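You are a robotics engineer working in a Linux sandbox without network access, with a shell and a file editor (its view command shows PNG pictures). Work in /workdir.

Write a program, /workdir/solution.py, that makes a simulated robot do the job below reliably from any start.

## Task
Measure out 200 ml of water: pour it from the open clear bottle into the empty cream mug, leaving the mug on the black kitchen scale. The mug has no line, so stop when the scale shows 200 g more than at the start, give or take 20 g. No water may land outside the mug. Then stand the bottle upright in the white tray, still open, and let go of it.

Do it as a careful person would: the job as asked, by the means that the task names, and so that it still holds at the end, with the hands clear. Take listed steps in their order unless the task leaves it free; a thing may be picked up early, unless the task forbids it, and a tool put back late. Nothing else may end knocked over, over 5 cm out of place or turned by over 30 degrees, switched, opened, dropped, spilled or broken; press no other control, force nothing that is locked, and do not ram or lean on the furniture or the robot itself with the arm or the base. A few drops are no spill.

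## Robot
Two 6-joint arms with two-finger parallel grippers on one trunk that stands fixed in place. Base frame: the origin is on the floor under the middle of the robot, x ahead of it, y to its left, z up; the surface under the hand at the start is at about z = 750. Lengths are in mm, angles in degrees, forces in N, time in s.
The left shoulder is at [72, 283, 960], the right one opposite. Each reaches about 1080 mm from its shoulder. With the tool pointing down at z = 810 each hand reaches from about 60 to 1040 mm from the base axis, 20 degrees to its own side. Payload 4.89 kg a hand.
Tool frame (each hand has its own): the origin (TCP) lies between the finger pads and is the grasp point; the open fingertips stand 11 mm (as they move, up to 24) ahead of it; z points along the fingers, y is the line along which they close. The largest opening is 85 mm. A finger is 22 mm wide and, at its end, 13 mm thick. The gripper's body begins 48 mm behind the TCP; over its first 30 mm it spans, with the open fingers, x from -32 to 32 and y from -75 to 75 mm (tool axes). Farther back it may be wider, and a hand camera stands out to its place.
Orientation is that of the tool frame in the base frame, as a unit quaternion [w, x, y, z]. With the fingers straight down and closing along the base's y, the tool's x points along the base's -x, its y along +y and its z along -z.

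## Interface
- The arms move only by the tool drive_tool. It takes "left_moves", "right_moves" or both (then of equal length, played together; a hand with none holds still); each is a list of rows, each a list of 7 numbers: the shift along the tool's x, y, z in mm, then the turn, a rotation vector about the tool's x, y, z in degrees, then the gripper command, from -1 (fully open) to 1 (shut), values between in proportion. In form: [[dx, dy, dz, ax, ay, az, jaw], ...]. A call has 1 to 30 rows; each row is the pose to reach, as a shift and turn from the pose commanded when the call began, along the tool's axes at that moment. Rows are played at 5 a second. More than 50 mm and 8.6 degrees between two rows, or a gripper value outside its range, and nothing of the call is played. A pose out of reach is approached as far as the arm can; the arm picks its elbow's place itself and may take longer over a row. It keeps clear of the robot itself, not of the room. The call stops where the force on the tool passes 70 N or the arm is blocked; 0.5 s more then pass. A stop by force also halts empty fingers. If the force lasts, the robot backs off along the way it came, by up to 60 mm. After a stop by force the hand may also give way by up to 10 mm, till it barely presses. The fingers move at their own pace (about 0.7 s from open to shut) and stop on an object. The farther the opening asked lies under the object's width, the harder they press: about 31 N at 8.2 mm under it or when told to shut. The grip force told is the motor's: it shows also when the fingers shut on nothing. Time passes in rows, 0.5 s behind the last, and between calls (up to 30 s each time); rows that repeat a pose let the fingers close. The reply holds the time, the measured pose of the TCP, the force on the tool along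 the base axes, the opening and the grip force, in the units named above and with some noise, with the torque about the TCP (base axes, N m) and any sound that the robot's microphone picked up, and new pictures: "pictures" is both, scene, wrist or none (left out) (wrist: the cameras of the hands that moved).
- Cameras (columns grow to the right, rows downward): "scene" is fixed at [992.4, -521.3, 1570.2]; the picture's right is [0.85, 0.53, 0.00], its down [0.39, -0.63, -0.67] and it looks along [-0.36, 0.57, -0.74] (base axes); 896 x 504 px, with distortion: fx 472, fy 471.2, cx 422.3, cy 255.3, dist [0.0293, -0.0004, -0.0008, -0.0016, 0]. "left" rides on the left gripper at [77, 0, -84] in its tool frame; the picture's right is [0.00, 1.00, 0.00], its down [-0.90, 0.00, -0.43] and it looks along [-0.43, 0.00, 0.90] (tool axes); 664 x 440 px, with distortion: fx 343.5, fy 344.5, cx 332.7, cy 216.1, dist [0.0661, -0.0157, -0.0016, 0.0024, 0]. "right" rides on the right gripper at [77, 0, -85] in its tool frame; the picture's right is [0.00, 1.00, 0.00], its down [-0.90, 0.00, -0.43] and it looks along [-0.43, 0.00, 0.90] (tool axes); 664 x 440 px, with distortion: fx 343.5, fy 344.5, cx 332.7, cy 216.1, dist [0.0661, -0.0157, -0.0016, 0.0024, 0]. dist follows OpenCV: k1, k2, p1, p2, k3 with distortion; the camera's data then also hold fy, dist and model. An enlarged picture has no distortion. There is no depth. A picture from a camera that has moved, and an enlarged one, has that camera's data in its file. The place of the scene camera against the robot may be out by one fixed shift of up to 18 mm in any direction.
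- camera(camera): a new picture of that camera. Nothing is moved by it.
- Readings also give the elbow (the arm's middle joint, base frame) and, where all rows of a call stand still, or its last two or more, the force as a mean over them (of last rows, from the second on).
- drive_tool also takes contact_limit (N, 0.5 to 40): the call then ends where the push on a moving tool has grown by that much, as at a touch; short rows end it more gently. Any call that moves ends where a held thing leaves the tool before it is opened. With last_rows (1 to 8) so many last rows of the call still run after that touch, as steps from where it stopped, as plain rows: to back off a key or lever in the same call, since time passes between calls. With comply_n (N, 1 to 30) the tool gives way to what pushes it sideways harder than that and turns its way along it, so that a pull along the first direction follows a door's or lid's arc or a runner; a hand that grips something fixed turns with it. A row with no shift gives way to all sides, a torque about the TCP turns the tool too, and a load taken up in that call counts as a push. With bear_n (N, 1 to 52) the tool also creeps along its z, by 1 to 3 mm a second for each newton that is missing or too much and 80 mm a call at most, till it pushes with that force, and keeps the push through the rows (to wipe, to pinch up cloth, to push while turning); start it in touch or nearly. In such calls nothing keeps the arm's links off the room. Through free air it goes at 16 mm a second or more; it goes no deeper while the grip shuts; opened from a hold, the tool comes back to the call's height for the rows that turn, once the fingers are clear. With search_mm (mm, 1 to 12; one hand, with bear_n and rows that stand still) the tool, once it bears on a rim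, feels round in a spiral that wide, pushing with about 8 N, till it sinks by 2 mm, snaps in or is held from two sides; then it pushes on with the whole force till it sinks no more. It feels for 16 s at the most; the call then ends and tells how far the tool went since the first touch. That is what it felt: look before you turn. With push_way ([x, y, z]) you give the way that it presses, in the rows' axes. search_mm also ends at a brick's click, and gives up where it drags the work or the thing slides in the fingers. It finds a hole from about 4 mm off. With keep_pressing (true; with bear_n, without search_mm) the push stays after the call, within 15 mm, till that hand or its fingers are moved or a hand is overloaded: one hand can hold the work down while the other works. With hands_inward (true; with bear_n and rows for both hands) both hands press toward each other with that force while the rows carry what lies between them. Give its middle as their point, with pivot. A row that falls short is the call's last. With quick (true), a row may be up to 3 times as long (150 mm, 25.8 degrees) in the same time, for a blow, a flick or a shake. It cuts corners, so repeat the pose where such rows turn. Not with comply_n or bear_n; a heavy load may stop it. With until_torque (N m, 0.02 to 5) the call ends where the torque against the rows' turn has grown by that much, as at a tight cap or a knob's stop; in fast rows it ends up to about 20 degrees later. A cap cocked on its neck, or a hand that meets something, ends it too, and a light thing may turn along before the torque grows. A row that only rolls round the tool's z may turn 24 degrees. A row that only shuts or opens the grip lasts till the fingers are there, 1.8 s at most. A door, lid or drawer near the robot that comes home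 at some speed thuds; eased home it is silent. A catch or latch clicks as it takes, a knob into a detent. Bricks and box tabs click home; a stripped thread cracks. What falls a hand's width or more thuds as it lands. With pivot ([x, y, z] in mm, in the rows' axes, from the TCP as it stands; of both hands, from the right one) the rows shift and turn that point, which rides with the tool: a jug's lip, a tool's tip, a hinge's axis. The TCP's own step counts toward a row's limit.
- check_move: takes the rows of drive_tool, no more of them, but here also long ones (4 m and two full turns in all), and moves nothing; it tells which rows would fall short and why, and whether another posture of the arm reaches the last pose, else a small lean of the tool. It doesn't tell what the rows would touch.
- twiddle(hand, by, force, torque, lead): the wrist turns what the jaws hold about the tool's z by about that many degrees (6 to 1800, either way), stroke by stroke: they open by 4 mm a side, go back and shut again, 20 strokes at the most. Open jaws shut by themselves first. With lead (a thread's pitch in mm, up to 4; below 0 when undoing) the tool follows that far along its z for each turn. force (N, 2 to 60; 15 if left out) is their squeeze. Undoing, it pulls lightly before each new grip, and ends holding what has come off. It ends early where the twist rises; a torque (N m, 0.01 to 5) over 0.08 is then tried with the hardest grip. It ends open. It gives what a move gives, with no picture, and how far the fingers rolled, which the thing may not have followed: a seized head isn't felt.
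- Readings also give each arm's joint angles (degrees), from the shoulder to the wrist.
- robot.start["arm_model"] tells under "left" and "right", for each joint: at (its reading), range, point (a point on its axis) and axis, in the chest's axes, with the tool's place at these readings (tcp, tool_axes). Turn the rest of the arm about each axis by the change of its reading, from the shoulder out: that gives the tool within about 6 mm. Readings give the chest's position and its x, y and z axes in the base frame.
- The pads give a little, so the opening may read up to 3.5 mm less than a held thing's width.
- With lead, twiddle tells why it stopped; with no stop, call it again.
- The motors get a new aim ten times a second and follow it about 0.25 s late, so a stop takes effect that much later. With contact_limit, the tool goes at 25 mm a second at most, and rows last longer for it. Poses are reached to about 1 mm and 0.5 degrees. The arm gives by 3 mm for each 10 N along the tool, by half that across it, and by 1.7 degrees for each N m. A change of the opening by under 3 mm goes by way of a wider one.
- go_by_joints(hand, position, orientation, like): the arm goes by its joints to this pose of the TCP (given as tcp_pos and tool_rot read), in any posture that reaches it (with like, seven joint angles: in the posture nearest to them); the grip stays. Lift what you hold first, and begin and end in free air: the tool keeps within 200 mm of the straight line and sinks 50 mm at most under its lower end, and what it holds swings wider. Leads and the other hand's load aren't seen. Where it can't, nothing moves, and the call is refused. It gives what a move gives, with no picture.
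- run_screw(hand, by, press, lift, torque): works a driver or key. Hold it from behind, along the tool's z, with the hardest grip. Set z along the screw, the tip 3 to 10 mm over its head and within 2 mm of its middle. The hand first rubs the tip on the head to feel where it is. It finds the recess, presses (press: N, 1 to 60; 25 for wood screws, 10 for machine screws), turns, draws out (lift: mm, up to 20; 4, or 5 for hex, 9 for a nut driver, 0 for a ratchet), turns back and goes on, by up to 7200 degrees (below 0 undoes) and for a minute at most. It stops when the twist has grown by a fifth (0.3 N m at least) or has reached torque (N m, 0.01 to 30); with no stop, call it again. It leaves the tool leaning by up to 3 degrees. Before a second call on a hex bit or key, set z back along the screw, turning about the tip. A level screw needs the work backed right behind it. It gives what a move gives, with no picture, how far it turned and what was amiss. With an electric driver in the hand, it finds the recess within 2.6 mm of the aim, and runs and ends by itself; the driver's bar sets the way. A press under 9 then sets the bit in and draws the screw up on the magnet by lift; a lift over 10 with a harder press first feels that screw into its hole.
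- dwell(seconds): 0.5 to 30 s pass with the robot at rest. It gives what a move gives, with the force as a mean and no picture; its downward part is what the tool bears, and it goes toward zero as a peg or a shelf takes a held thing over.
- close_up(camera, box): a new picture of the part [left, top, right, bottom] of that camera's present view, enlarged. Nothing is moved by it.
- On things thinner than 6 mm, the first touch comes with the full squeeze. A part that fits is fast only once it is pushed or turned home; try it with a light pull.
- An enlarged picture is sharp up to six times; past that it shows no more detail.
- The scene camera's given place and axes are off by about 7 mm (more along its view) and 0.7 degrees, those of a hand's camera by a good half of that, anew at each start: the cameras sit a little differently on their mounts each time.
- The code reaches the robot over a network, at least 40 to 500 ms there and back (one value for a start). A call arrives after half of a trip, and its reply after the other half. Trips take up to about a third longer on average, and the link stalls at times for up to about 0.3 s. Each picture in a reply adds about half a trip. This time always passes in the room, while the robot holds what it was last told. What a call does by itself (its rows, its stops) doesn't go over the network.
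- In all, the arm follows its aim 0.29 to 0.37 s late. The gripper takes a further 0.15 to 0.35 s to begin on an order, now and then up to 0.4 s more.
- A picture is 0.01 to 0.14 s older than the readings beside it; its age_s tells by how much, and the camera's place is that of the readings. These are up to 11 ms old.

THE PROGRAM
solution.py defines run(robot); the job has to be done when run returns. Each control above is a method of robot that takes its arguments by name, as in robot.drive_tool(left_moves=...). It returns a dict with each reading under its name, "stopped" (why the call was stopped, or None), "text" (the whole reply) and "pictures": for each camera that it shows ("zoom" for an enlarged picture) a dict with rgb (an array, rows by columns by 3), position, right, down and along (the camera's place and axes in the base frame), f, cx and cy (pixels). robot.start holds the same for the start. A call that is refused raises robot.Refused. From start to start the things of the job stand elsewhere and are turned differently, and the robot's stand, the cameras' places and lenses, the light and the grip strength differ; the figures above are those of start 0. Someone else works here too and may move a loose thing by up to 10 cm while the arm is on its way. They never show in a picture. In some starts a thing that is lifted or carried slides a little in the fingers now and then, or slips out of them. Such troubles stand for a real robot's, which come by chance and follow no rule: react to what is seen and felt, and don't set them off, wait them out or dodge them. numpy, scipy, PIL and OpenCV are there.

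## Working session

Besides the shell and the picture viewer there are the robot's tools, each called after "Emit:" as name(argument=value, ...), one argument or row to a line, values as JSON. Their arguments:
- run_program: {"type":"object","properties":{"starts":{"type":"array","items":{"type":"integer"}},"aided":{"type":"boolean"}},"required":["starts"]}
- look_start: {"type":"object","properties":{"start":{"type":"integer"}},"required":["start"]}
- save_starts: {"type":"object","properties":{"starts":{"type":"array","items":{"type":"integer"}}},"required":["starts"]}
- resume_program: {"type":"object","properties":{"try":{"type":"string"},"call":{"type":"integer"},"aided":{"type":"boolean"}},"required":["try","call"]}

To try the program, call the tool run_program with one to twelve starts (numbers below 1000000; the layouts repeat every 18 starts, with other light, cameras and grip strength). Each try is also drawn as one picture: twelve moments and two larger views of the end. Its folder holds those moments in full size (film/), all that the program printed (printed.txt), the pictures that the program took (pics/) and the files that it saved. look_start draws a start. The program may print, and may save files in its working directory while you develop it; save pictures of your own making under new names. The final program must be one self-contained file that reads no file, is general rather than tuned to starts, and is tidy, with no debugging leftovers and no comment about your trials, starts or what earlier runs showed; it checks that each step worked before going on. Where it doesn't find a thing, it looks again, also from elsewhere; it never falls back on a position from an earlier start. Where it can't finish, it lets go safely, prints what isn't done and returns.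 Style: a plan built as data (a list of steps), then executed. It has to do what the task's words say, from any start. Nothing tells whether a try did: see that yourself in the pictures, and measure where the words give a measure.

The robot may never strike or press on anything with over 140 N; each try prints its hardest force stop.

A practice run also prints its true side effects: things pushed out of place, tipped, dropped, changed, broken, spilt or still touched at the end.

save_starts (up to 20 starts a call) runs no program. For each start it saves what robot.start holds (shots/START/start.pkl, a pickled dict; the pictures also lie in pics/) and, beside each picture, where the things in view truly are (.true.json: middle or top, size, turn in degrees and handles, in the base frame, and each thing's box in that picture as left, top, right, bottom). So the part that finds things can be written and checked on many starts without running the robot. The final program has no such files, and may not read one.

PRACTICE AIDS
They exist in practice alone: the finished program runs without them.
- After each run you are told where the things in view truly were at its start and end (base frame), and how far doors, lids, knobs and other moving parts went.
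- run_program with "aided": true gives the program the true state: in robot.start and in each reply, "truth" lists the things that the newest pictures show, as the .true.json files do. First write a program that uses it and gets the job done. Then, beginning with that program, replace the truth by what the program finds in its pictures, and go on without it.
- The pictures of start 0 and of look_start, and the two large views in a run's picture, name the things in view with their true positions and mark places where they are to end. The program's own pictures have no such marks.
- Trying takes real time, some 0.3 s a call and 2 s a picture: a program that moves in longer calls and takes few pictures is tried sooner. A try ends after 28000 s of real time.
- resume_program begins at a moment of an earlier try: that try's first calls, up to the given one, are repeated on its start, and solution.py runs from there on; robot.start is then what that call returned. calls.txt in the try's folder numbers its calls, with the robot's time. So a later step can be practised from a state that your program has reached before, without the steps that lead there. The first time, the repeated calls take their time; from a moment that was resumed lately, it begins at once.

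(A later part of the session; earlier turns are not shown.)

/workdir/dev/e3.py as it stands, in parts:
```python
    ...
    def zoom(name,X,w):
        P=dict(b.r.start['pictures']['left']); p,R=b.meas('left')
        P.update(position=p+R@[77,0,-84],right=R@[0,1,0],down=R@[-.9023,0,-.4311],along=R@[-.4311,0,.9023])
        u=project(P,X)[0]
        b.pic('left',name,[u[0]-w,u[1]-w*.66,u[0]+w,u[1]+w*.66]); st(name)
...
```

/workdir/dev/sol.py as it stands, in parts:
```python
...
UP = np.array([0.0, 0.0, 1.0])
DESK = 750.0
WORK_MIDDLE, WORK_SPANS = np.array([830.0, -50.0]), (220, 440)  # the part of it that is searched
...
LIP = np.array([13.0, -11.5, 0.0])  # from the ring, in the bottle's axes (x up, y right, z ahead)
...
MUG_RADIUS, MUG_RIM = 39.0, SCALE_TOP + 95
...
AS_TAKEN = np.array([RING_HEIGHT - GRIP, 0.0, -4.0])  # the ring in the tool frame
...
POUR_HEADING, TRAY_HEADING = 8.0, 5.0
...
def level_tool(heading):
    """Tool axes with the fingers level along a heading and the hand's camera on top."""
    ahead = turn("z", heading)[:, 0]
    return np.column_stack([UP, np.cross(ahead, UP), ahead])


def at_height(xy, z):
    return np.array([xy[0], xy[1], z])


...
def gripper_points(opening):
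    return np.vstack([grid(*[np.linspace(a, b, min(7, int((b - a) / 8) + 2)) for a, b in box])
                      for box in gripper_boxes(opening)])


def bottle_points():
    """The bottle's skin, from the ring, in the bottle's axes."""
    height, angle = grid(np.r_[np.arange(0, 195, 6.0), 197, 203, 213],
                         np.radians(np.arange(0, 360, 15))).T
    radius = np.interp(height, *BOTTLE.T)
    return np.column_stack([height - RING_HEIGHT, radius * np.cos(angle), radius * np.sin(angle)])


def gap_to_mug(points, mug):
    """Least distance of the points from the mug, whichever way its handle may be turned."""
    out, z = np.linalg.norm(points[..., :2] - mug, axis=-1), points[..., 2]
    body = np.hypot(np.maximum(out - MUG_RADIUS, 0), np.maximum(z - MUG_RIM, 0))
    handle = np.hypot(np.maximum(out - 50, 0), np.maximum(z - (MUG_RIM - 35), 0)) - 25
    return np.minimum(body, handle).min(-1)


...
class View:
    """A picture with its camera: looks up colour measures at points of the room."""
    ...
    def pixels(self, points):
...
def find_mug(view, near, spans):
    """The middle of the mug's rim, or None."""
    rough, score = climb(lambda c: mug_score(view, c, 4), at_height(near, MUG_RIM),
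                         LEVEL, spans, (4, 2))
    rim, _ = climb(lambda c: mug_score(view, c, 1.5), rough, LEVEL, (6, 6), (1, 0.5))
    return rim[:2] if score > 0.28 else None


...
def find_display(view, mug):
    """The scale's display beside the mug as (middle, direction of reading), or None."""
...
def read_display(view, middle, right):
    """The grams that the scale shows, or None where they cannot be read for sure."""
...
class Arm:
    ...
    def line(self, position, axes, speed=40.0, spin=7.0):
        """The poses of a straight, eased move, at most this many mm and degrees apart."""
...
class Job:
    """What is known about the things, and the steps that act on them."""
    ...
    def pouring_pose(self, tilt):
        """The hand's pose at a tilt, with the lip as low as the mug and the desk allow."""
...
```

View /workdir/dev/pour302.png

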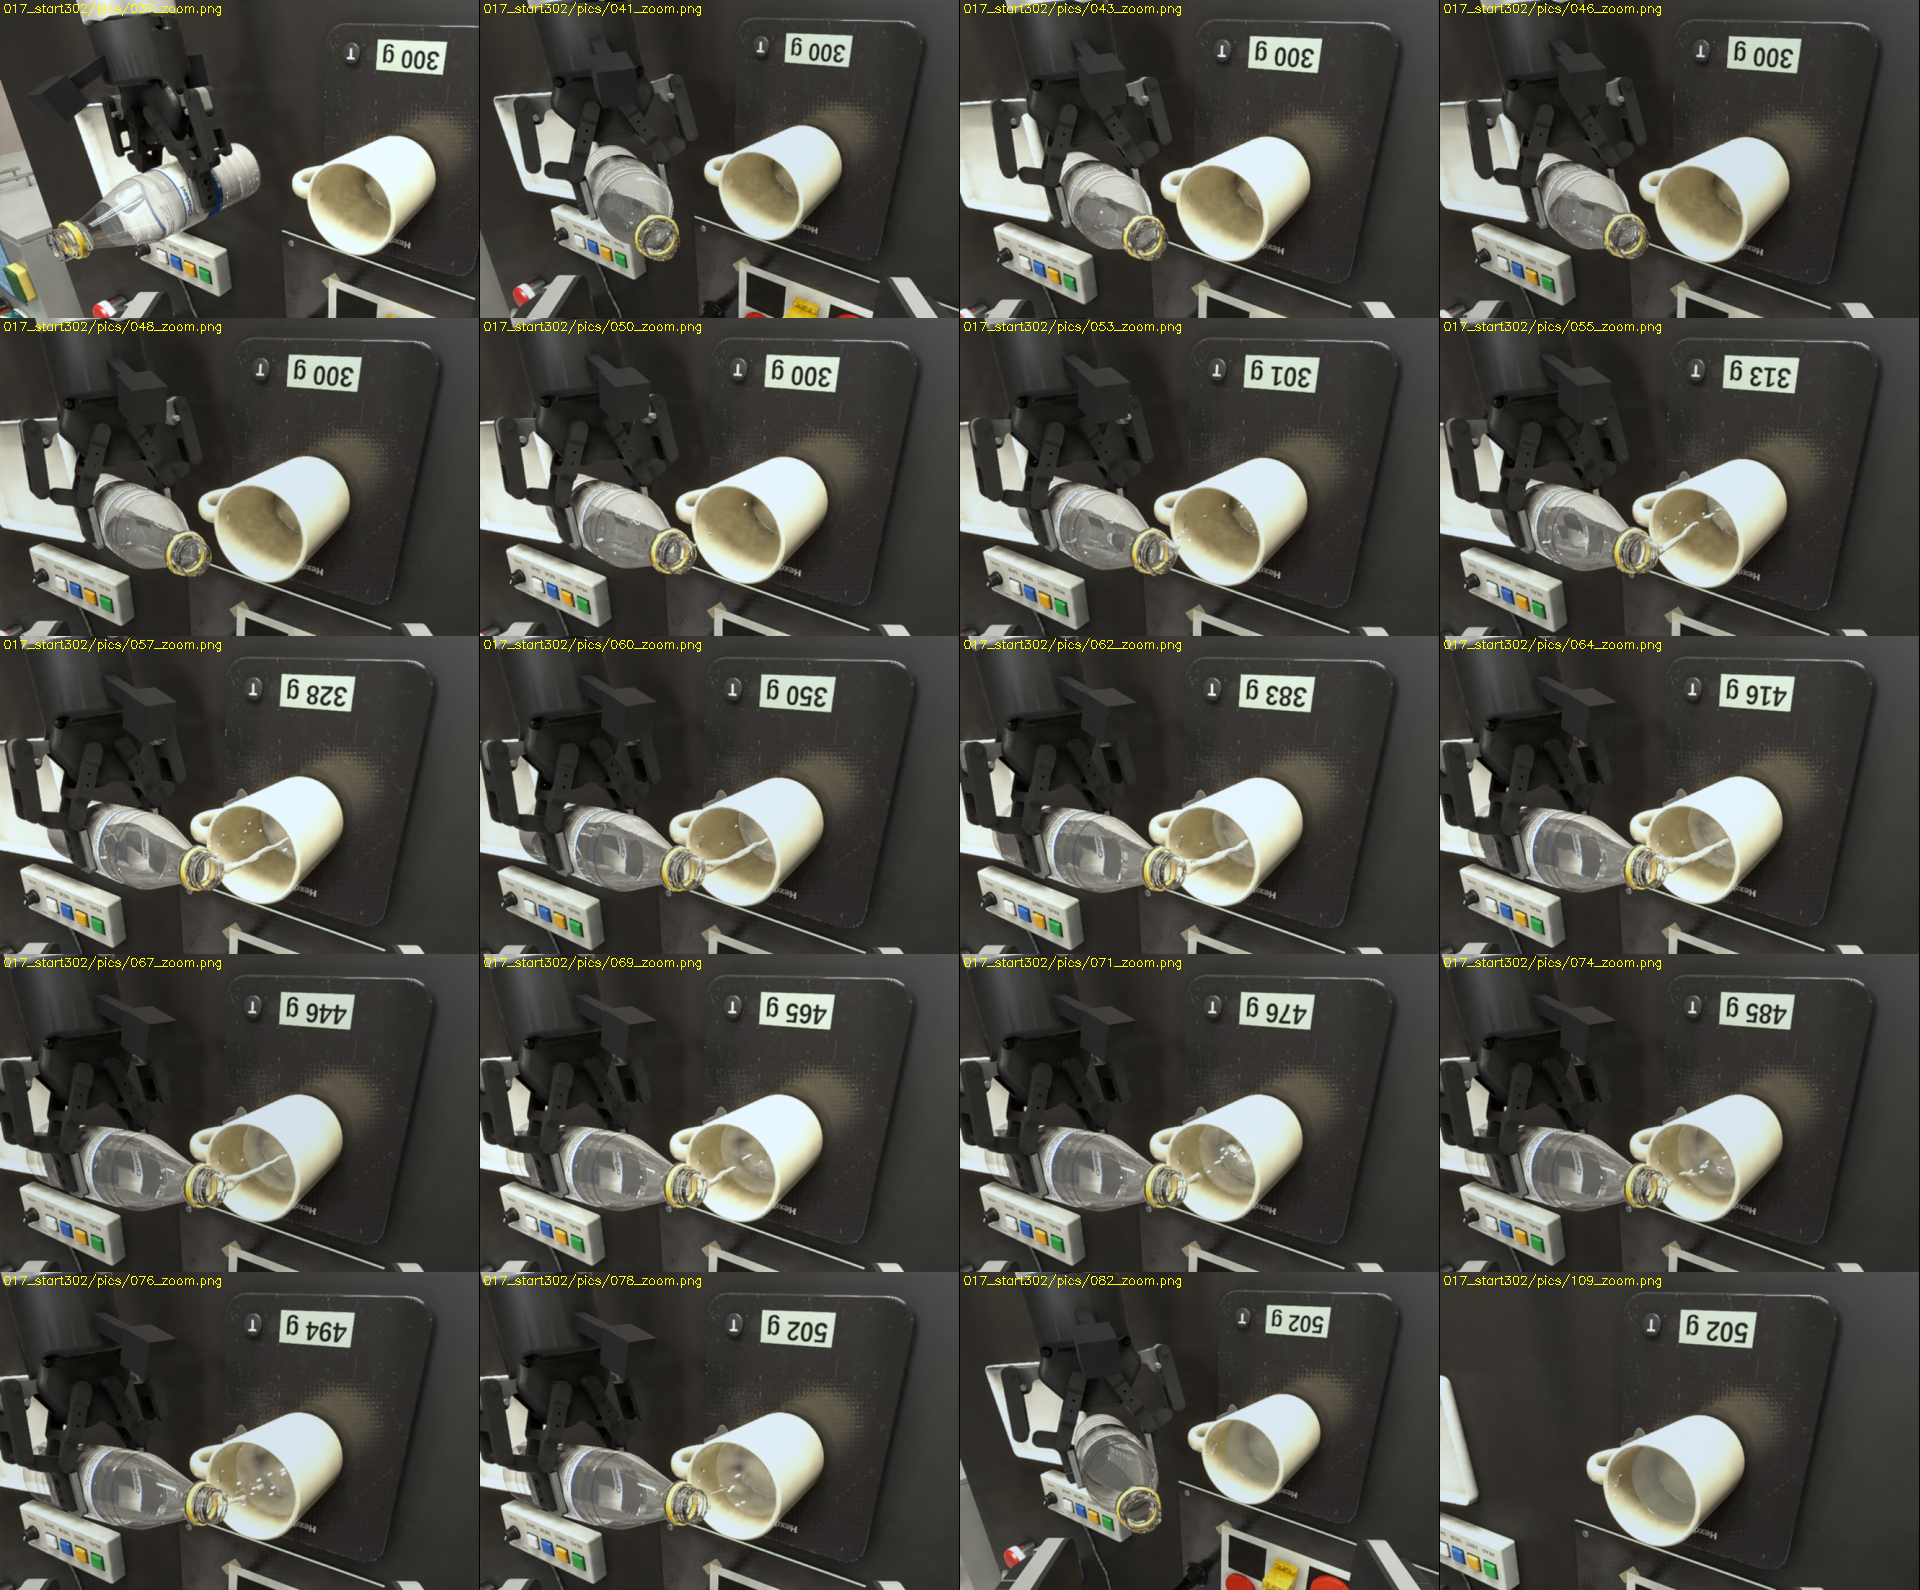

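```bash
cd /workdir && cat > dev/crop.py <<'E'
import sys,cv2,numpy as np,json
sys.path.insert(0,'dev')
def crop(f,mug,S=4.0,half=(95,70)):
    im=cv2.imread(f); j=json.load(open(f[:-4]+'.json'))
    return im,j
if __name__=='__main__':
    print(crop(sys.argv[1],None)[1])
E
python dev/crop.py runs/017_start302/pics/053_zoom.png; python - <<'E'
import cv2,numpy as np
ims=[]
for n in ('050','053','055','057','062','074'):
    im=cv2.imread(f'runs/017_start302/pics/{n}_zoom.png'); h,w=im.shape[:2]
    c=im[int(.4*h):int(.9*h),int(.28*w):int(.72*w)]
    ims.append(cv2.resize(c,(660,495),interpolation=cv2.INTER_CUBIC))
cv2.imwrite('dev/c302.png',np.vstack([np.hstack(ims[:3]),np.hstack(ims[3:])]))
E
```

```text
{'position': [687.2, 393.0, 1118.2], 'right': [0.0, 0.8373, -0.5468], 'down': [0.8816, 0.258, 0.3952], 'along': [0.4719, -0.482, -0.7382], 'f': 603.2, 'cx': 309.6, 'cy': 339.2, 'age_s': 0.027}
```

View /workdir/dev/c302.png

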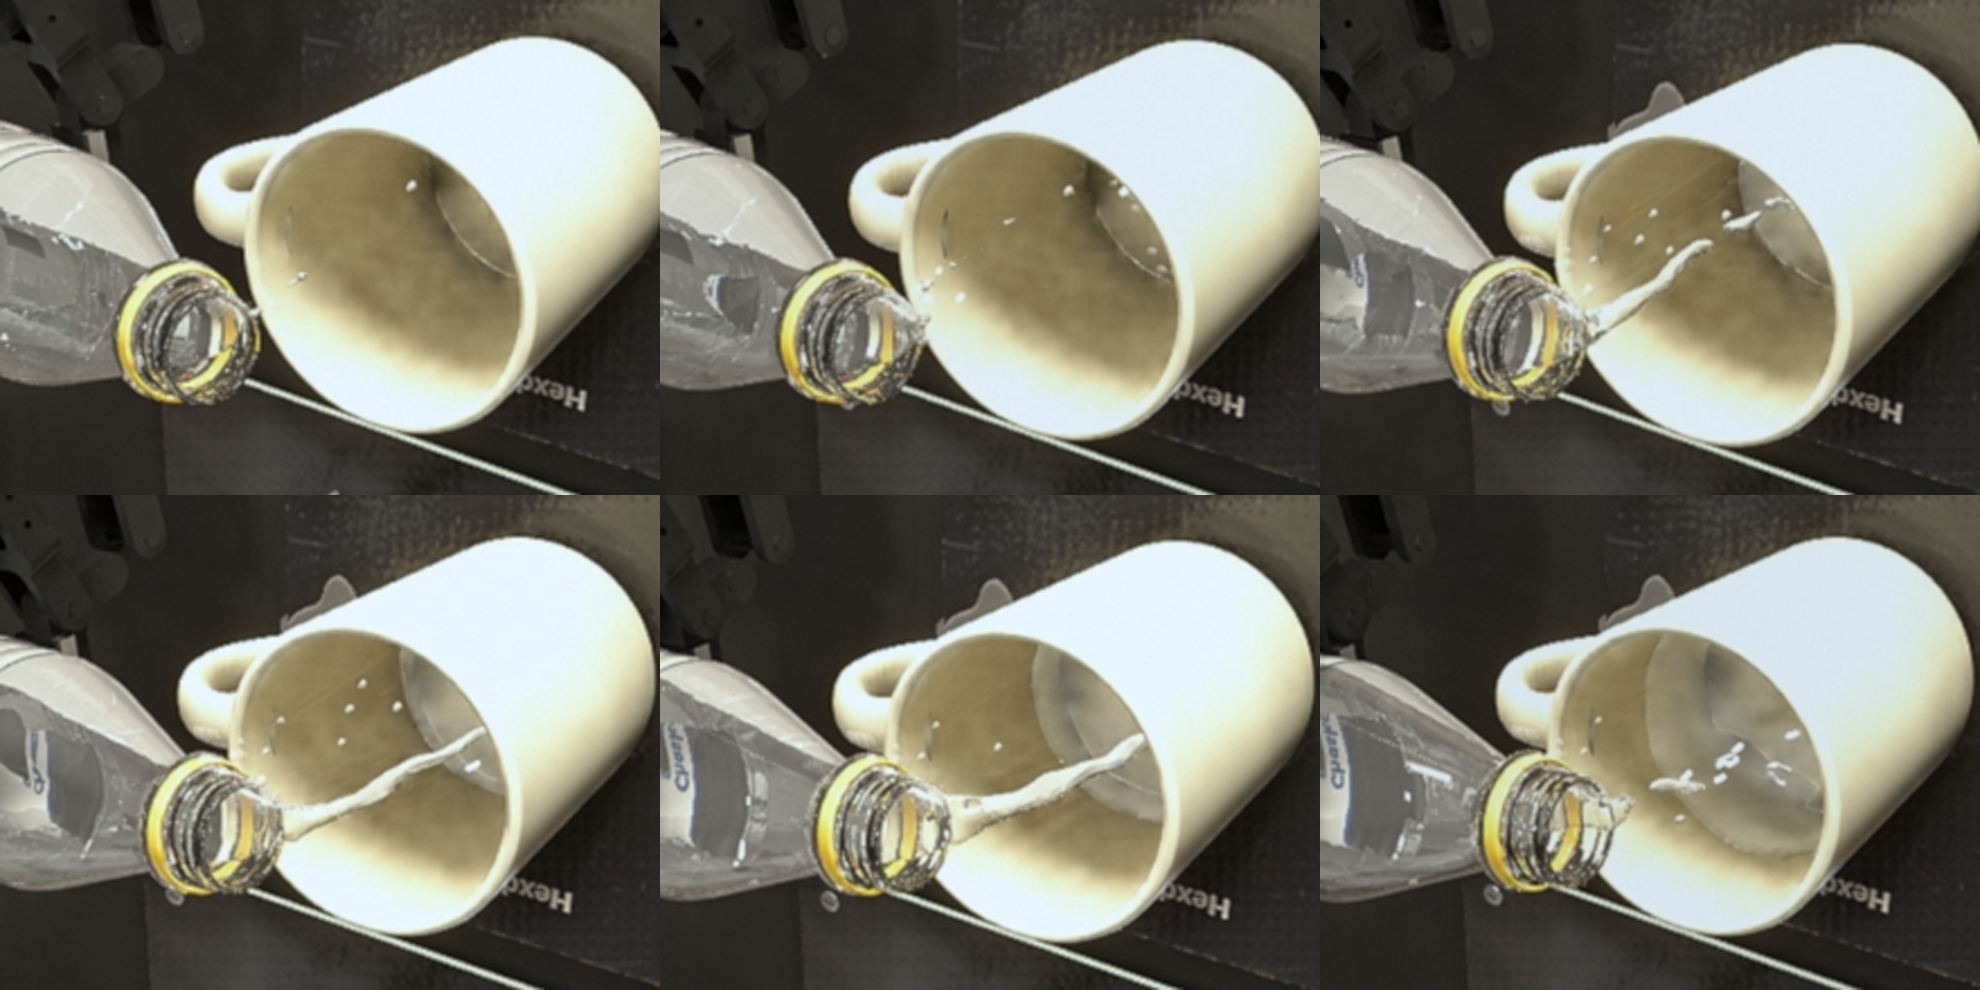

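```bash
cd /workdir && sed -n 140,330p dev/sol.py; cat dev/dbg.py; cat dev/e8.py
```

```text
             ((-14, 14), (pad - 5, pad + 22), (-38, -15)),
             ((-14, 14), (10, 58 + 0.19 * opening), (-95, -38))]
    mirrored = [(x, (-y[1], -y[0]), z) for x, y, z in sides]
    return sides + mirrored + [((-32, 32), (-40, 40), (-80, -48)),
                               ((-57, 45), (-45, 45), (-290, -80)),
                               ((45, 102), (-20, 20), (-135, -80))]


def gripper_points(opening):
    return np.vstack([grid(*[np.linspace(a, b, min(7, int((b - a) / 8) + 2)) for a, b in box])
                      for box in gripper_boxes(opening)])


def bottle_points():
    """The bottle's skin, from the ring, in the bottle's axes."""
    height, angle = grid(np.r_[np.arange(0, 195, 6.0), 197, 203, 213],
                         np.radians(np.arange(0, 360, 15))).T
    radius = np.interp(height, *BOTTLE.T)
    return np.column_stack([height - RING_HEIGHT, radius * np.cos(angle), radius * np.sin(angle)])


def gap_to_mug(points, mug):
    """Least distance of the points from the mug, whichever way its handle may be turned."""
    out, z = np.linalg.norm(points[..., :2] - mug, axis=-1), points[..., 2]
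    body = np.hypot(np.maximum(out - MUG_RADIUS, 0), np.maximum(z - MUG_RIM, 0))
    handle = np.hypot(np.maximum(out - 50, 0), np.maximum(z - (MUG_RIM - 35), 0)) - 25
    return np.minimum(body, handle).min(-1)


def meet(rays, z):
    """The place at height z that lies nearest to the rays, each given by two points."""
    rows, wanted = [], []
    for eye, point in rays:
        way = unit(point - eye)
        across = np.eye(3) - np.outer(way, way)
        rows.append(across[:, :2])
        wanted.append(across @ (eye - z * UP))
    return np.linalg.lstsq(np.vstack(rows), np.concatenate(wanted), rcond=None)[0]


# ------------------------------------------------------------------------------------ vision

class View:
    """A picture with its camera: looks up colour measures at points of the room."""

    def __init__(self, picture):
        self.eye = np.array(picture["position"], float)
        self.axes = np.array([picture["right"], picture["down"], picture["along"]], float)
        self.focal = np.array([picture["f"], picture.get("fy", picture["f"])])
        self.centre = np.array([picture["cx"], picture["cy"]])
        self.lens = picture.get("dist", np.zeros(5))
        red, green, blue = np.moveaxis(np.asarray(picture["rgb"], np.float32), 2, 0)
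        peak = np.maximum(np.maximum(red, green), blue)
        self.light = (red + green + blue) / 3
        self.yellow = 1.3 * (np.minimum(red, green) - blue) / (peak + 100)
        self.blue = (blue - red) / (peak + 25)
        self.hidden = np.zeros(self.light.shape, np.float32)

    def pixels(self, points):
        local = (points - self.eye) @ self.axes.T
        depth = np.maximum(local[..., 2], 1.0)
        x, y = (np.clip(local[..., i] / depth, -2, 2) for i in (0, 1))
        k1, k2, p1, p2, _ = self.lens
        r2 = x * x + y * y
        gain = 1 + r2 * (k1 + r2 * k2 * (r2 < 3))
        bent = np.stack([x * gain + 2 * p1 * x * y + p2 * (r2 + 2 * x * x),
                         y * gain + 2 * p2 * x * y + p1 * (r2 + 2 * y * y)], -1)
        return bent * self.focal + self.centre

    def sample(self, measure, points):
        """A measure at an array (rows, columns, 3) of points; 0 outside the picture."""
        maps = self.pixels(points).astype(np.float32)
        return np.vstack([cv2.remap(measure, maps[i:i + 30000], None, cv2.INTER_LINEAR)
                          for i in range(0, len(maps), 30000)])

    def hide(self, points):
        """Marks what a convex body with these corners covers."""
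        hull = cv2.convexHull(np.round(self.pixels(points)).astype(np.int32))
        cv2.fillConvexPoly(self.hidden, hull, 1)

    def sheet(self, measure, middle, right, size, step):
        """A measure on a level sheet of this size, seen from above; also the sheet's points."""
        across, down = (np.arange(-s / 2 + step / 2, s / 2, step) for s in size)
        points = middle + across[None, :, None] * right + down[:, None, None] * np.cross(right, UP)
        return self.sample(measure, points), points


def climb(score, origin, plane, spans, steps):
    """The best point of a plane (two directions from origin), on finer and finer grids."""
    for step in steps:
        offsets = grid(*[step * np.arange(-(s // step), s // step + 1) for s in spans])
        points = origin + offsets @ plane
        values = score(points)
        origin, spans = points[values.argmax()], (2 * step, 2 * step)
    return origin, float(values.max())


LEVEL = np.eye(3)[:2]


def spokes(view, centres, axis, degrees):
    """For each centre, unit vectors round the axis; angle 0 faces the camera."""
    facing = view.eye - centres
    facing = unit(facing - np.outer(facing @ axis, axis))[:, None]
    angle = np.radians(degrees)[None, :, None]
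    return np.cos(angle) * facing + np.sin(angle) * np.cross(axis, facing)


def ring_score(view, centres, axis=UP):
    """How well a thin yellow ring of the neck's size shows round each of the centres."""
    def yellow(ways, radius, rise=0):
        return view.sample(view.yellow, centres[:, None] + radius * ways + rise * axis)

    front = spokes(view, centres, axis, np.arange(-85, 86, 17))
    back = spokes(view, centres, axis, (160, 180, 200))
    beside = np.maximum(yellow(front, RING_RADIUS + 4, -5), yellow(front, RING_RADIUS - 5.5, 7))
    near = np.sort(np.clip(yellow(front, RING_RADIUS) - beside, -0.1, 0.5), 1)
    far = np.clip((yellow(back, RING_RADIUS - 2) - yellow(back, 3)).mean(1), -0.1, 0.4)
    return 0.3 * near.mean(1) + 0.45 * near[:, :5].mean(1) + 0.25 * far


def bottle_score(view, centres):
    """How well a standing bottle shows: the ring, the label's blue band and the bright flanks."""
    feet = centres[:, None] - RING_HEIGHT * UP
    front = 32 * spokes(view, centres, UP, np.linspace(-60, 60, 7))
    plain, *bands = (view.sample(view.blue, feet + front + (LABEL_BAND + rise) * UP)
                     for rise in (-18, -4, 0, 4))
    band = np.clip(np.max(bands, 0) - plain, 0, 0.3).mean(1)
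    heights = np.tile([20, 40, 70, 80, 90, 100, 125], 2)[:, None] * UP
    sides = spokes(view, centres, UP, np.repeat([-80, 80], 7))
    inner, outer = (view.sample(view.light, feet + heights + radius * sides) for radius in (25, 42))
    flanks = np.clip((inner - outer) / (inner + outer + 60), 0, 0.3).mean(1)
    return ring_score(view, centres) + 0.5 * (band + flanks)


def find_standing_ring(view, near, spans):
    """The ring of an upright bottle, at the height of near and within spans of it, or None."""
    def score(centres):  # less will do right where it is expected: fingers may hide the label
        return bottle_score(view, centres) + 0.1 * (np.linalg.norm(centres - near, axis=1) < 15)

    rough, best = climb(score, near, LEVEL, spans, (3, 1.5))
    ring, ring_alone = climb(lambda c: ring_score(view, c), rough, LEVEL, (5, 5), (1, 0.5))
    return ring if best > 0.28 and ring_alone > 0.06 else None


def find_ring_in_plane(view, near, axis, other_way, spans):
    """The ring in a plane that holds the bottle's axis, best close to that axis; or None."""
    def score(centres):
        off_axis = np.abs((centres - near) @ other_way)
        return ring_score(view, centres, axis) - 0.004 * np.clip(off_axis - 5, 0, 15)

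    ring, best = climb(score, near, np.array([axis, other_way]), spans, (2, 0.5))
    return ring if best > 0.07 else None


def find_lean(view, ring, axes, likely):
    """By how much the bottle's flanks show its top turned from the tool's x toward its z."""
    drops = np.tile(np.arange(8, 137, 4) - RING_HEIGHT, 2)[:, None]

    def sharpness(lean):
        axis = axes @ turn("y", -lean)[:, 0]
        sides = spokes(view, ring[None], axis, np.repeat([-85, 85], len(drops) // 2))
        inner, outer = (view.sample(view.light, ring + drops * axis + r * sides) for r in (29, 35))
        return np.minimum(np.abs(inner - outer) / (inner + outer + 60), 0.15).mean()

    return max(range(-30, 31), key=lambda lean: sharpness(lean) - 0.0015 * abs(lean - likely))


def mug_score(view, centres, margin):
    """How well the outline of a bright mug, with its rim round each centre, shows."""
    far, near = np.linspace(95, 265, 12), np.linspace(-70, 70, 7)
    flank = np.linspace(-75, -10, 4)
    ways = spokes(view, centres, UP, np.r_[far, near, [95] * 4, [-95] * 4])
    drop = np.r_[[0] * 12, [-91] * 7, flank, flank][None, :, None] * UP
    inner, outer = (view.sample(view.light, centres[:, None] + drop + (MUG_RADIUS + d) * ways)
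                    for d in (-margin, margin))
    inside = view.sample(view.yellow, centres[:, None] + drop + (MUG_RADIUS - 8) * ways)
    contrast = np.clip((inner - outer) / (inner + outer + 60), -0.1, 0.5)
    return contrast.mean(1) * (inside.mean(1) < 0.35)


def find_mug(view, near, spans):
    """The middle of the mug's rim, or None."""
    rough, score = climb(lambda c: mug_score(view, c, 4), at_height(near, MUG_RIM),
                         LEVEL, spans, (4, 2))
    rim, _ = climb(lambda c: mug_score(view, c, 1.5), rough, LEVEL, (6, 6), (1, 0.5))
    return rim[:2] if score > 0.28 else None


def beyond_tray(offsets, angle):
    """How far these places, given from the tray's middle, lie outside its edge."""


# ---- development logging
import pickle as _pk, json as _js
_run = run
np.set_printoptions(suppress=True)
class _Spy:
    def __init__(s, robot):
        s.r = robot; s.start = robot.start; s.Refused = robot.Refused; s.T = {}; s.last = dict(robot.start); s.n = 0; s.log = open('log.txt', 'w'); s.job = None
        s.up(robot.start)
    def up(s, rep):
        s.last.update({k: v for k, v in rep.items() if k != 'pictures'})
        for t in rep.get('truth', []): s.T[t['name']] = t
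    def w(s, *a):
        print(s.last['clock'], *a, file=s.log, flush=True)
    def __getattr__(s, name):
        f = getattr(s.r, name)
        def g(**kw):
            f0 = s.last['right_force']; rep = f(**kw); s.up(rep)
            if name in ('camera', 'close_up'):
                P = list(rep['pictures'].values())[0]
                _pk.dump((P, {k: v for k, v in s.last.items() if k not in ('pictures', 'arm_model')}, dict(s.T), s.tag), open(f'p{s.n:03d}.pkl', 'wb')); s.w('  pic', s.n, name, kw); s.n += 1
            elif name == 'drive_tool' and 'contact_limit' in kw: s.w('  guarded', len(kw['right_moves']), 'F', f0, rep['right_force'], 'w', rep['right_width'], rep['right_gripper_force'], (rep['stopped'] or '')[:18], rep['right_tcp_pos'])
            elif rep['stopped'] or 'sound' in rep['text'] or 'short' in rep['text']: s.w('  !!', name, rep['stopped'], [l for l in rep['text'].split('\n') if 'sound' in l or 'short' in l])
            return rep
        return g
def _wrap(name):
    f = getattr(Job, name)
    def g(self, *a, **k):
        s = self.robot; s.tag = name
        out = f(self, *a, **k)
        T = s.T; msg = []
        def C(n): return np.array(T[n]['centre'])
        if 'mug' in T and name in ('survey', 'weigh'): msg += ['mug', (self.mug - C('mug')[:2] - [0, 18]).round(1)]
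        if 'piece tray' in T and name in ('survey', 'locate_tray'): msg += ['tray', (self.tray[0] - C('piece tray')[:2]).round(), (self.tray[1] - T['piece tray']['yaw'] + 90) % 180 - 90]
        if 'water bottle' in T and name in ('survey', 'locate_bottle'): msg += ['bottle', (self.bottle[:2] - C('water bottle')[:2]).round(1)]
        if 'water bottle' in T and name == 'approach': msg += ['tcp-bottle', ((self.hand.pose[0] - C('water bottle')) @ self.hand.pose[1]).round(1), 'heading', round(self.heading())]
        if self.ring is not None and name in ('weigh', 'seek_held', 'lower'):
            msg += ['ring', self.ring.round(1), 'foot', round(self.held(FOOT)[2] - DESK), 'tilt', round(self.tilt(), 1), 'w', self.hand.width]
            if 'water bottle' in T: msg += ['true', ((C('water bottle') - self.hand.pose[0]) @ self.hand.pose[1] + [93.5, 0, 0]).round(1), T['water bottle']['tilt']]
        s.w(name, *msg, *(['->', out] if name in ('weigh', 'lower') or isinstance(out, int) else []))
        return out
    setattr(Job, name, g)
for _n in ('survey', 'locate_bottle', 'locate_tray', 'weigh', 'seek_held', 'approach', 'lower'): _wrap(_n)
PLAN[0] = PLAN[0]._replace(action=Job.survey, until=Job.survey)
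def run(robot):
    s = _Spy(robot); _run(s); print('clock', s.last['clock'], 'pics', s.n)


# recovery from a resumed state
def run(robot):
    r = robot.dwell(seconds=0.5); robot.start.update({k: v for k, v in r.items() if k != 'pictures'})
    robot.start['pictures'] = robot.camera(camera='left')['pictures']
    s = _Spy(robot); job = Job(s); s.up(robot.camera(camera='left'))
    T = s.T
    job.mug = np.array(MUG, float); job.hand.jaw = SHUT; job.ring = AS_TAKEN; job.near_bottle = True
    job.taken_at = np.array(TAKEN, float); job.bottle = job.held()
    try:
        EXPERIMENT(job)
    except Trouble as t: print('trouble', t)
    print(job.recover())
    job.locate_bottle()
    s.log.close(); print(''.join(l for l in open('log.txt') if '  pic' not in l))
```

```bash
cd /workdir && cat > dev/lipgeo.py <<'E'
import sys,numpy as np
sys.path.insert(0,'dev')
import sol
from sol import *
j=Job.__new__(Job); j.mug=np.array([828.,250.])
for slide in (0,15,30):
  j.ring=AS_TAKEN-[slide,0,0]
  print('slide',slide)
  for t in (56,60,63,66,68.5,71,74,77,80,83,86):
    p,a=j.pouring_pose(t); lip=p+a@(j.ring+LIP)
    g=gripper_points(64)@a.T+p; b=(j.ring+bottle_points())@a.T+p
    print(t,'lip over rim',round(lip[2]-MUG_RIM,1),'off',(lip[:2]-j.mug).round(1),'grip low',round(g[:,2].min()-DESK),'bottle low',round(b[:,2].min()-DESK),'gap grip',round(gap_to_mug(g,j.mug),1),'gap bottle',round(gap_to_mug(b,j.mug),1))
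E
python dev/lipgeo.py
```

```text
slide 0
56 lip over rim 99.4 off [ 1.3 -8.9] grip low 84 bottle low 80 gap grip 10.0 gap bottle 43.0
60 lip over rim 85.6 off [ 1.3 -8.9] grip low 79 bottle low 77 gap grip 10.0 gap bottle 38.5
63 lip over rim 48.2 off [ 1.3 -8.9] grip low 47 bottle low 49 gap grip 11.5 gap bottle 10.1
66 lip over rim 43.5 off [ 1.3 -8.9] grip low 47 bottle low 54 gap grip 16.3 gap bottle 10.0
68.5 lip over rim 39.4 off [ 1.3 -8.9] grip low 48 bottle low 57 gap grip 20.2 gap bottle 10.0
71 lip over rim 35.0 off [ 1.3 -8.9] grip low 48 bottle low 61 gap grip 23.3 gap bottle 10.0
74 lip over rim 30.5 off [ 1.3 -8.9] grip low 49 bottle low 67 gap grip 25.6 gap bottle 10.0
77 lip over rim 26.2 off [ 1.3 -8.9] grip low 51 bottle low 73 gap grip 27.9 gap bottle 10.1
80 lip over rim 22.2 off [ 1.3 -8.9] grip low 54 bottle low 79 gap grip 29.9 gap bottle 10.0
83 lip over rim 22.1 off [ 1.3 -8.9] grip low 60 bottle low 90 gap grip 30.7 gap bottle 12.7
86 lip over rim 22.1 off [ 1.3 -8.9] grip low 67 bottle low 100 gap grip 31.7 gap bottle 14.6
slide 15
56 lip over rim 99.7 off [ 1.3 -8.9] grip low 93 bottle low 80 gap grip 10.2 gap bottle 43.3
60 lip over rim 91.6 off [ 1.3 -8.9] grip low 93 bottle low 83 gap grip 10.0 gap bottle 43.6
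63 lip over rim 85.1 off [ 1.3 -8.9] grip low 90 bottle low 86 gap grip 10.0 gap bottle 42.8
66 lip over rim 76.8 off [ 1.3 -8.9] grip low 87 bottle low 87 gap grip 10.0 gap bottle 40.0
68.5 lip over rim 67.5 off [ 1.3 -8.9] grip low 81 bottle low 86 gap grip 10.0 gap bottle 34.9
71 lip over rim 39.9 off [ 1.3 -8.9] grip low 58 bottle low 66 gap grip 10.0 gap bottle 13.8
74 lip over rim 30.5 off [ 1.3 -8.9] grip low 53 bottle low 67 gap grip 13.3 gap bottle 10.0
77 lip over rim 26.2 off [ 1.3 -8.9] grip low 55 bottle low 73 gap grip 16.7 gap bottle 10.1
80 lip over rim 22.2 off [ 1.3 -8.9] grip low 56 bottle low 79 gap grip 18.4 gap bottle 10.0
83 lip over rim 22.1 off [ 1.3 -8.9] grip low 62 bottle low 90 gap grip 21.5 gap bottle 12.7
86 lip over rim 22.1 off [ 1.3 -8.9] grip low 68 bottle low 100 gap grip 24.6 gap bottle 14.6
slide 30
56 lip over rim 99.7 off [ 1.3 -8.9] grip low 101 bottle low 80 gap grip 10.1 gap bottle 43.3
60 lip over rim 91.6 off [ 1.3 -8.9] grip low 100 bottle low 83 gap grip 10.0 gap bottle 43.6
63 lip over rim 86.4 off [ 1.3 -8.9] grip low 99 bottle low 87 gap grip 10.1 gap bottle 43.8
66 lip over rim 81.6 off [ 1.3 -8.9] grip low 97 bottle low 92 gap grip 10.1 gap bottle 44.2
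68.5 lip over rim 77.4 off [ 1.3 -8.9] grip low 97 bottle low 96 gap grip 10.1 gap bottle 44.1
71 lip over rim 72.7 off [ 1.3 -8.9] grip low 95 bottle low 99 gap grip 10.1 gap bottle 43.0
74 lip over rim 65.9 off [ 1.3 -8.9] grip low 93 bottle low 102 gap grip 10.1 gap bottle 40.6
77 lip over rim 57.4 off [ 1.3 -8.9] grip low 89 bottle low 104 gap grip 10.0 gap bottle 37.0
80 lip over rim 45.6 off [ 1.3 -8.9] grip low 82 bottle low 102 gap grip 10.0 gap bottle 30.5
83 lip over rim 28.7 off [ 1.3 -8.9] grip low 70 bottle low 96 gap grip 10.0 gap bottle 18.3
86 lip over rim 22.1 off [ 1.3 -8.9] grip low 69 bottle low 100 gap grip 11.7 gap bottle 14.6
```

```bash
cd /workdir && cat > dev/plane.py <<'E'
"""rectify pour pictures on the pour plane"""
import sys,glob,json,cv2,numpy as np
sys.path.insert(0,'dev')
from sol import *
def load(f):
    j=json.load(open(f[:-4]+'.json')); j['rgb']=cv2.imread(f)[...,::-1]; return View(j),j
def rect(f,mug,S=3.5):
    v,j=load(f)
    m=find_mug(v,np.array(mug,float),(30,30))
    if m is None: return None,None
    d=find_display(v,m); g=None if d is None else read_display(v,*d)
    fwd=-level_tool(POUR_HEADING)[:,1]
    s=np.arange(-75,55,1/S); z=np.arange(75,-60,-1/S)
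    P=at_height(m,MUG_RIM)+s[None,:,None]*fwd+z[:,None,None]*UP
    im=cv2.remap(np.ascontiguousarray(j['rgb'][...,::-1]),v.pixels(P).astype(np.float32),None,cv2.INTER_CUBIC)
    def px(a,b): return int((a+75)*S),int((75-b)*S)
    for a in (-36,0,36): cv2.line(im,px(a,0),px(a,-60),(0,0,255),1)
    cv2.line(im,px(-39,0),px(39,0),(0,0,255),1)
    cv2.putText(im,f"{f.split('/')[1][-3:]} {f.split('/')[-1][:3]} {g}",(3,14),0,.5,(0,255,255),1)
    return im,g
if __name__=='__main__':
    rows=[]
    for d in sys.argv[2:]:
        fs=sorted(glob.glob(d+'/pics/*zoom.png'))
        v,_=load(fs[0]); mug=find_mug(v,WORK_MIDDLE+[0,260],(120,120))
        got=[]
        for f in fs[10:]:
            im,g=rect(f,mug)
            if g is None: continue
            got.append((im,g))
            if g>345: break
        k=[i for i,(im,g) in enumerate(got) if g>300][0]
        sel=[got[min(i,len(got)-1)][0] for i in (k-1,k,k+1,k+2)]
        rows.append(np.hstack(sel))
    cv2.imwrite(sys.argv[1],np.vstack(rows))
E
python dev/plane.py dev/pl.png runs/017_start302 runs/017_start309 runs/017_start310
```

```text
(no output)
```

View /workdir/dev/pl.png

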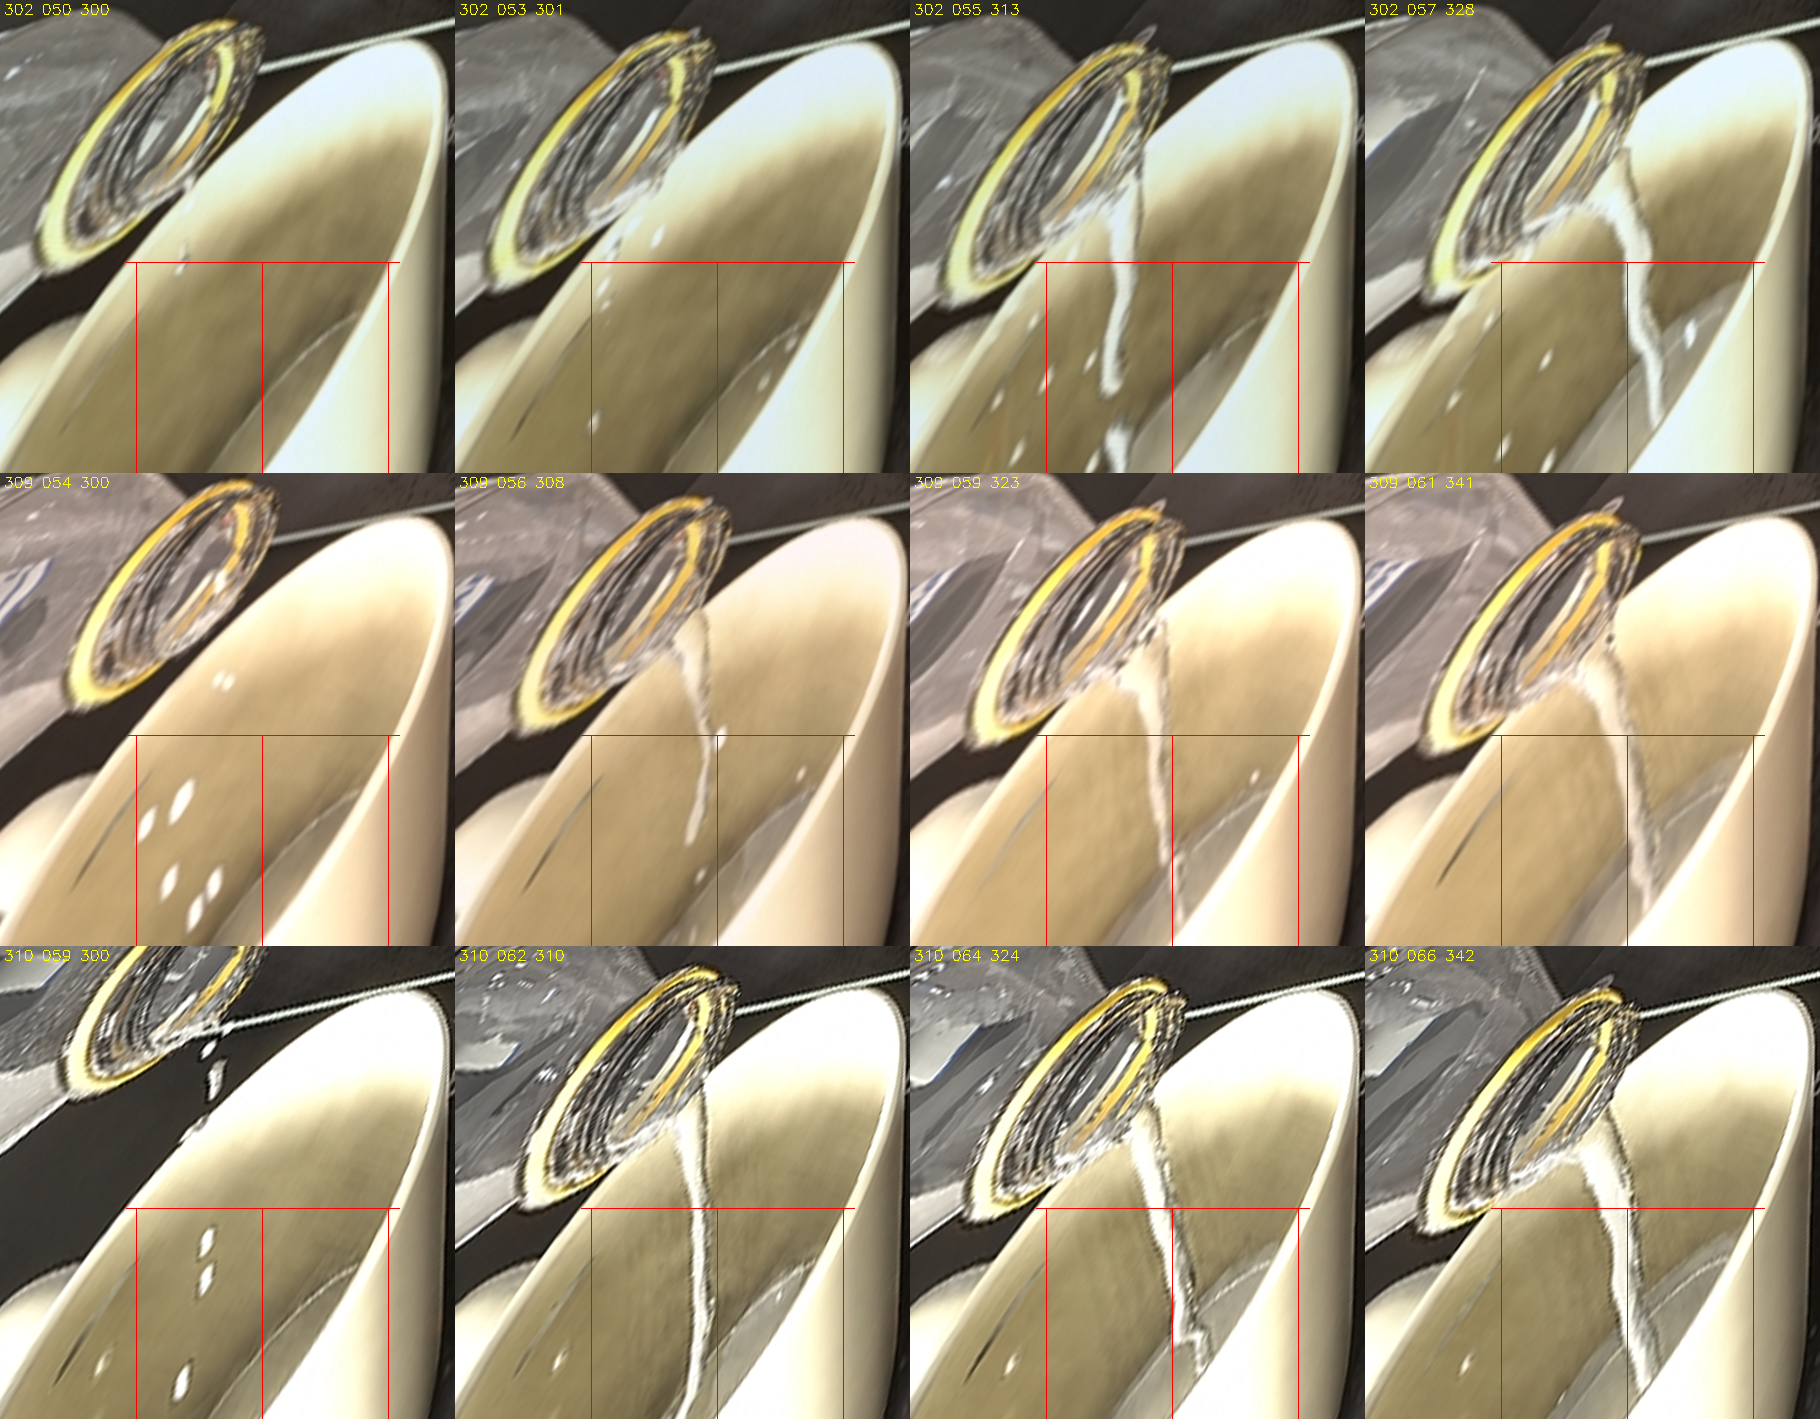

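```bash
cd /workdir && cat > dev/plane2.py <<'E'
import sys; sys.path.insert(0,'dev')
from plane import *
tiles=[]
for d in sys.argv[2:]:
    fs=sorted(glob.glob(d+'/pics/*zoom.png'))
    v,_=load(fs[0]); mug=find_mug(v,WORK_MIDDLE+[0,260],(120,120))
    got=[]
    for f in fs[10:]:
        im,g=rect(f,mug,2.3)
        if g is None: continue
        got.append((im,g))
    G=np.array([g for _,g in got]); k=int(np.argmax(np.diff(G)))+1
    f=int(np.argmax(G>300))
    print(d,G.tolist())
    tiles+= [got[f][0],got[k][0]]
while len(tiles)%6: tiles.append(tiles[0]*0)
cv2.imwrite(sys.argv[1],np.vstack([np.hstack(tiles[i:i+6]) for i in range(0,len(tiles),6)]))
E
python dev/plane2.py dev/pl.png runs/017_start3*
```

```text
runs/017_start300 [300, 300, 300, 300, 300, 300, 300, 309, 322, 340, 367, 402, 438, 460, 474, 485, 495, 495, 495]
runs/017_start301 [300, 300, 300, 300, 300, 300, 300, 307, 321, 337, 362, 396, 434, 459, 476, 489, 498, 498, 498]
runs/017_start302 [300, 300, 300, 300, 300, 300, 301, 313, 328, 350, 383, 416, 446, 465, 476, 485, 494, 502, 502, 502]
runs/017_start303 [300, 300, 300, 300, 300, 300, 300, 300, 311, 324, 341, 367, 403, 440, 463, 475, 487, 495, 498, 498]
runs/017_start304 [300, 300, 300, 300, 300, 300, 301, 308, 321, 339, 365, 398, 433, 461, 479, 489, 497, 498, 498]
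runs/017_start305 [300, 300, 300, 300, 300, 300, 300, 310, 323, 341, 367, 403, 436, 459, 473, 483, 491, 498, 498, 498]
runs/017_start306 [300, 300, 300, 300, 300, 300, 300, 310, 323, 342, 369, 407, 438, 456, 471, 483, 489, 498, 496, 496]
runs/017_start307 [300, 300, 300, 300, 300, 300, 300, 308, 321, 338, 362, 397, 431, 454, 471, 483, 491, 499, 501, 501]
runs/017_start308 [300, 300, 300, 300, 300, 300, 300, 310, 325, 344, 373, 408, 438, 459, 475, 484, 492, 499, 499, 499]
runs/017_start309 [300, 300, 300, 300, 300, 300, 300, 308, 323, 341, 368, 404, 436, 458, 470, 481, 491, 496, 501, 502, 502]
runs/017_start310 [300, 300, 300, 300, 300, 300, 300, 310, 324, 342, 369, 404, 440, 464, 478, 487, 497, 498, 498]
runs/017_start311 [300, 300, 300, 300, 300, 300, 300, 308, 322, 340, 366, 402, 437, 460, 475, 486, 494, 501, 501, 501]
```

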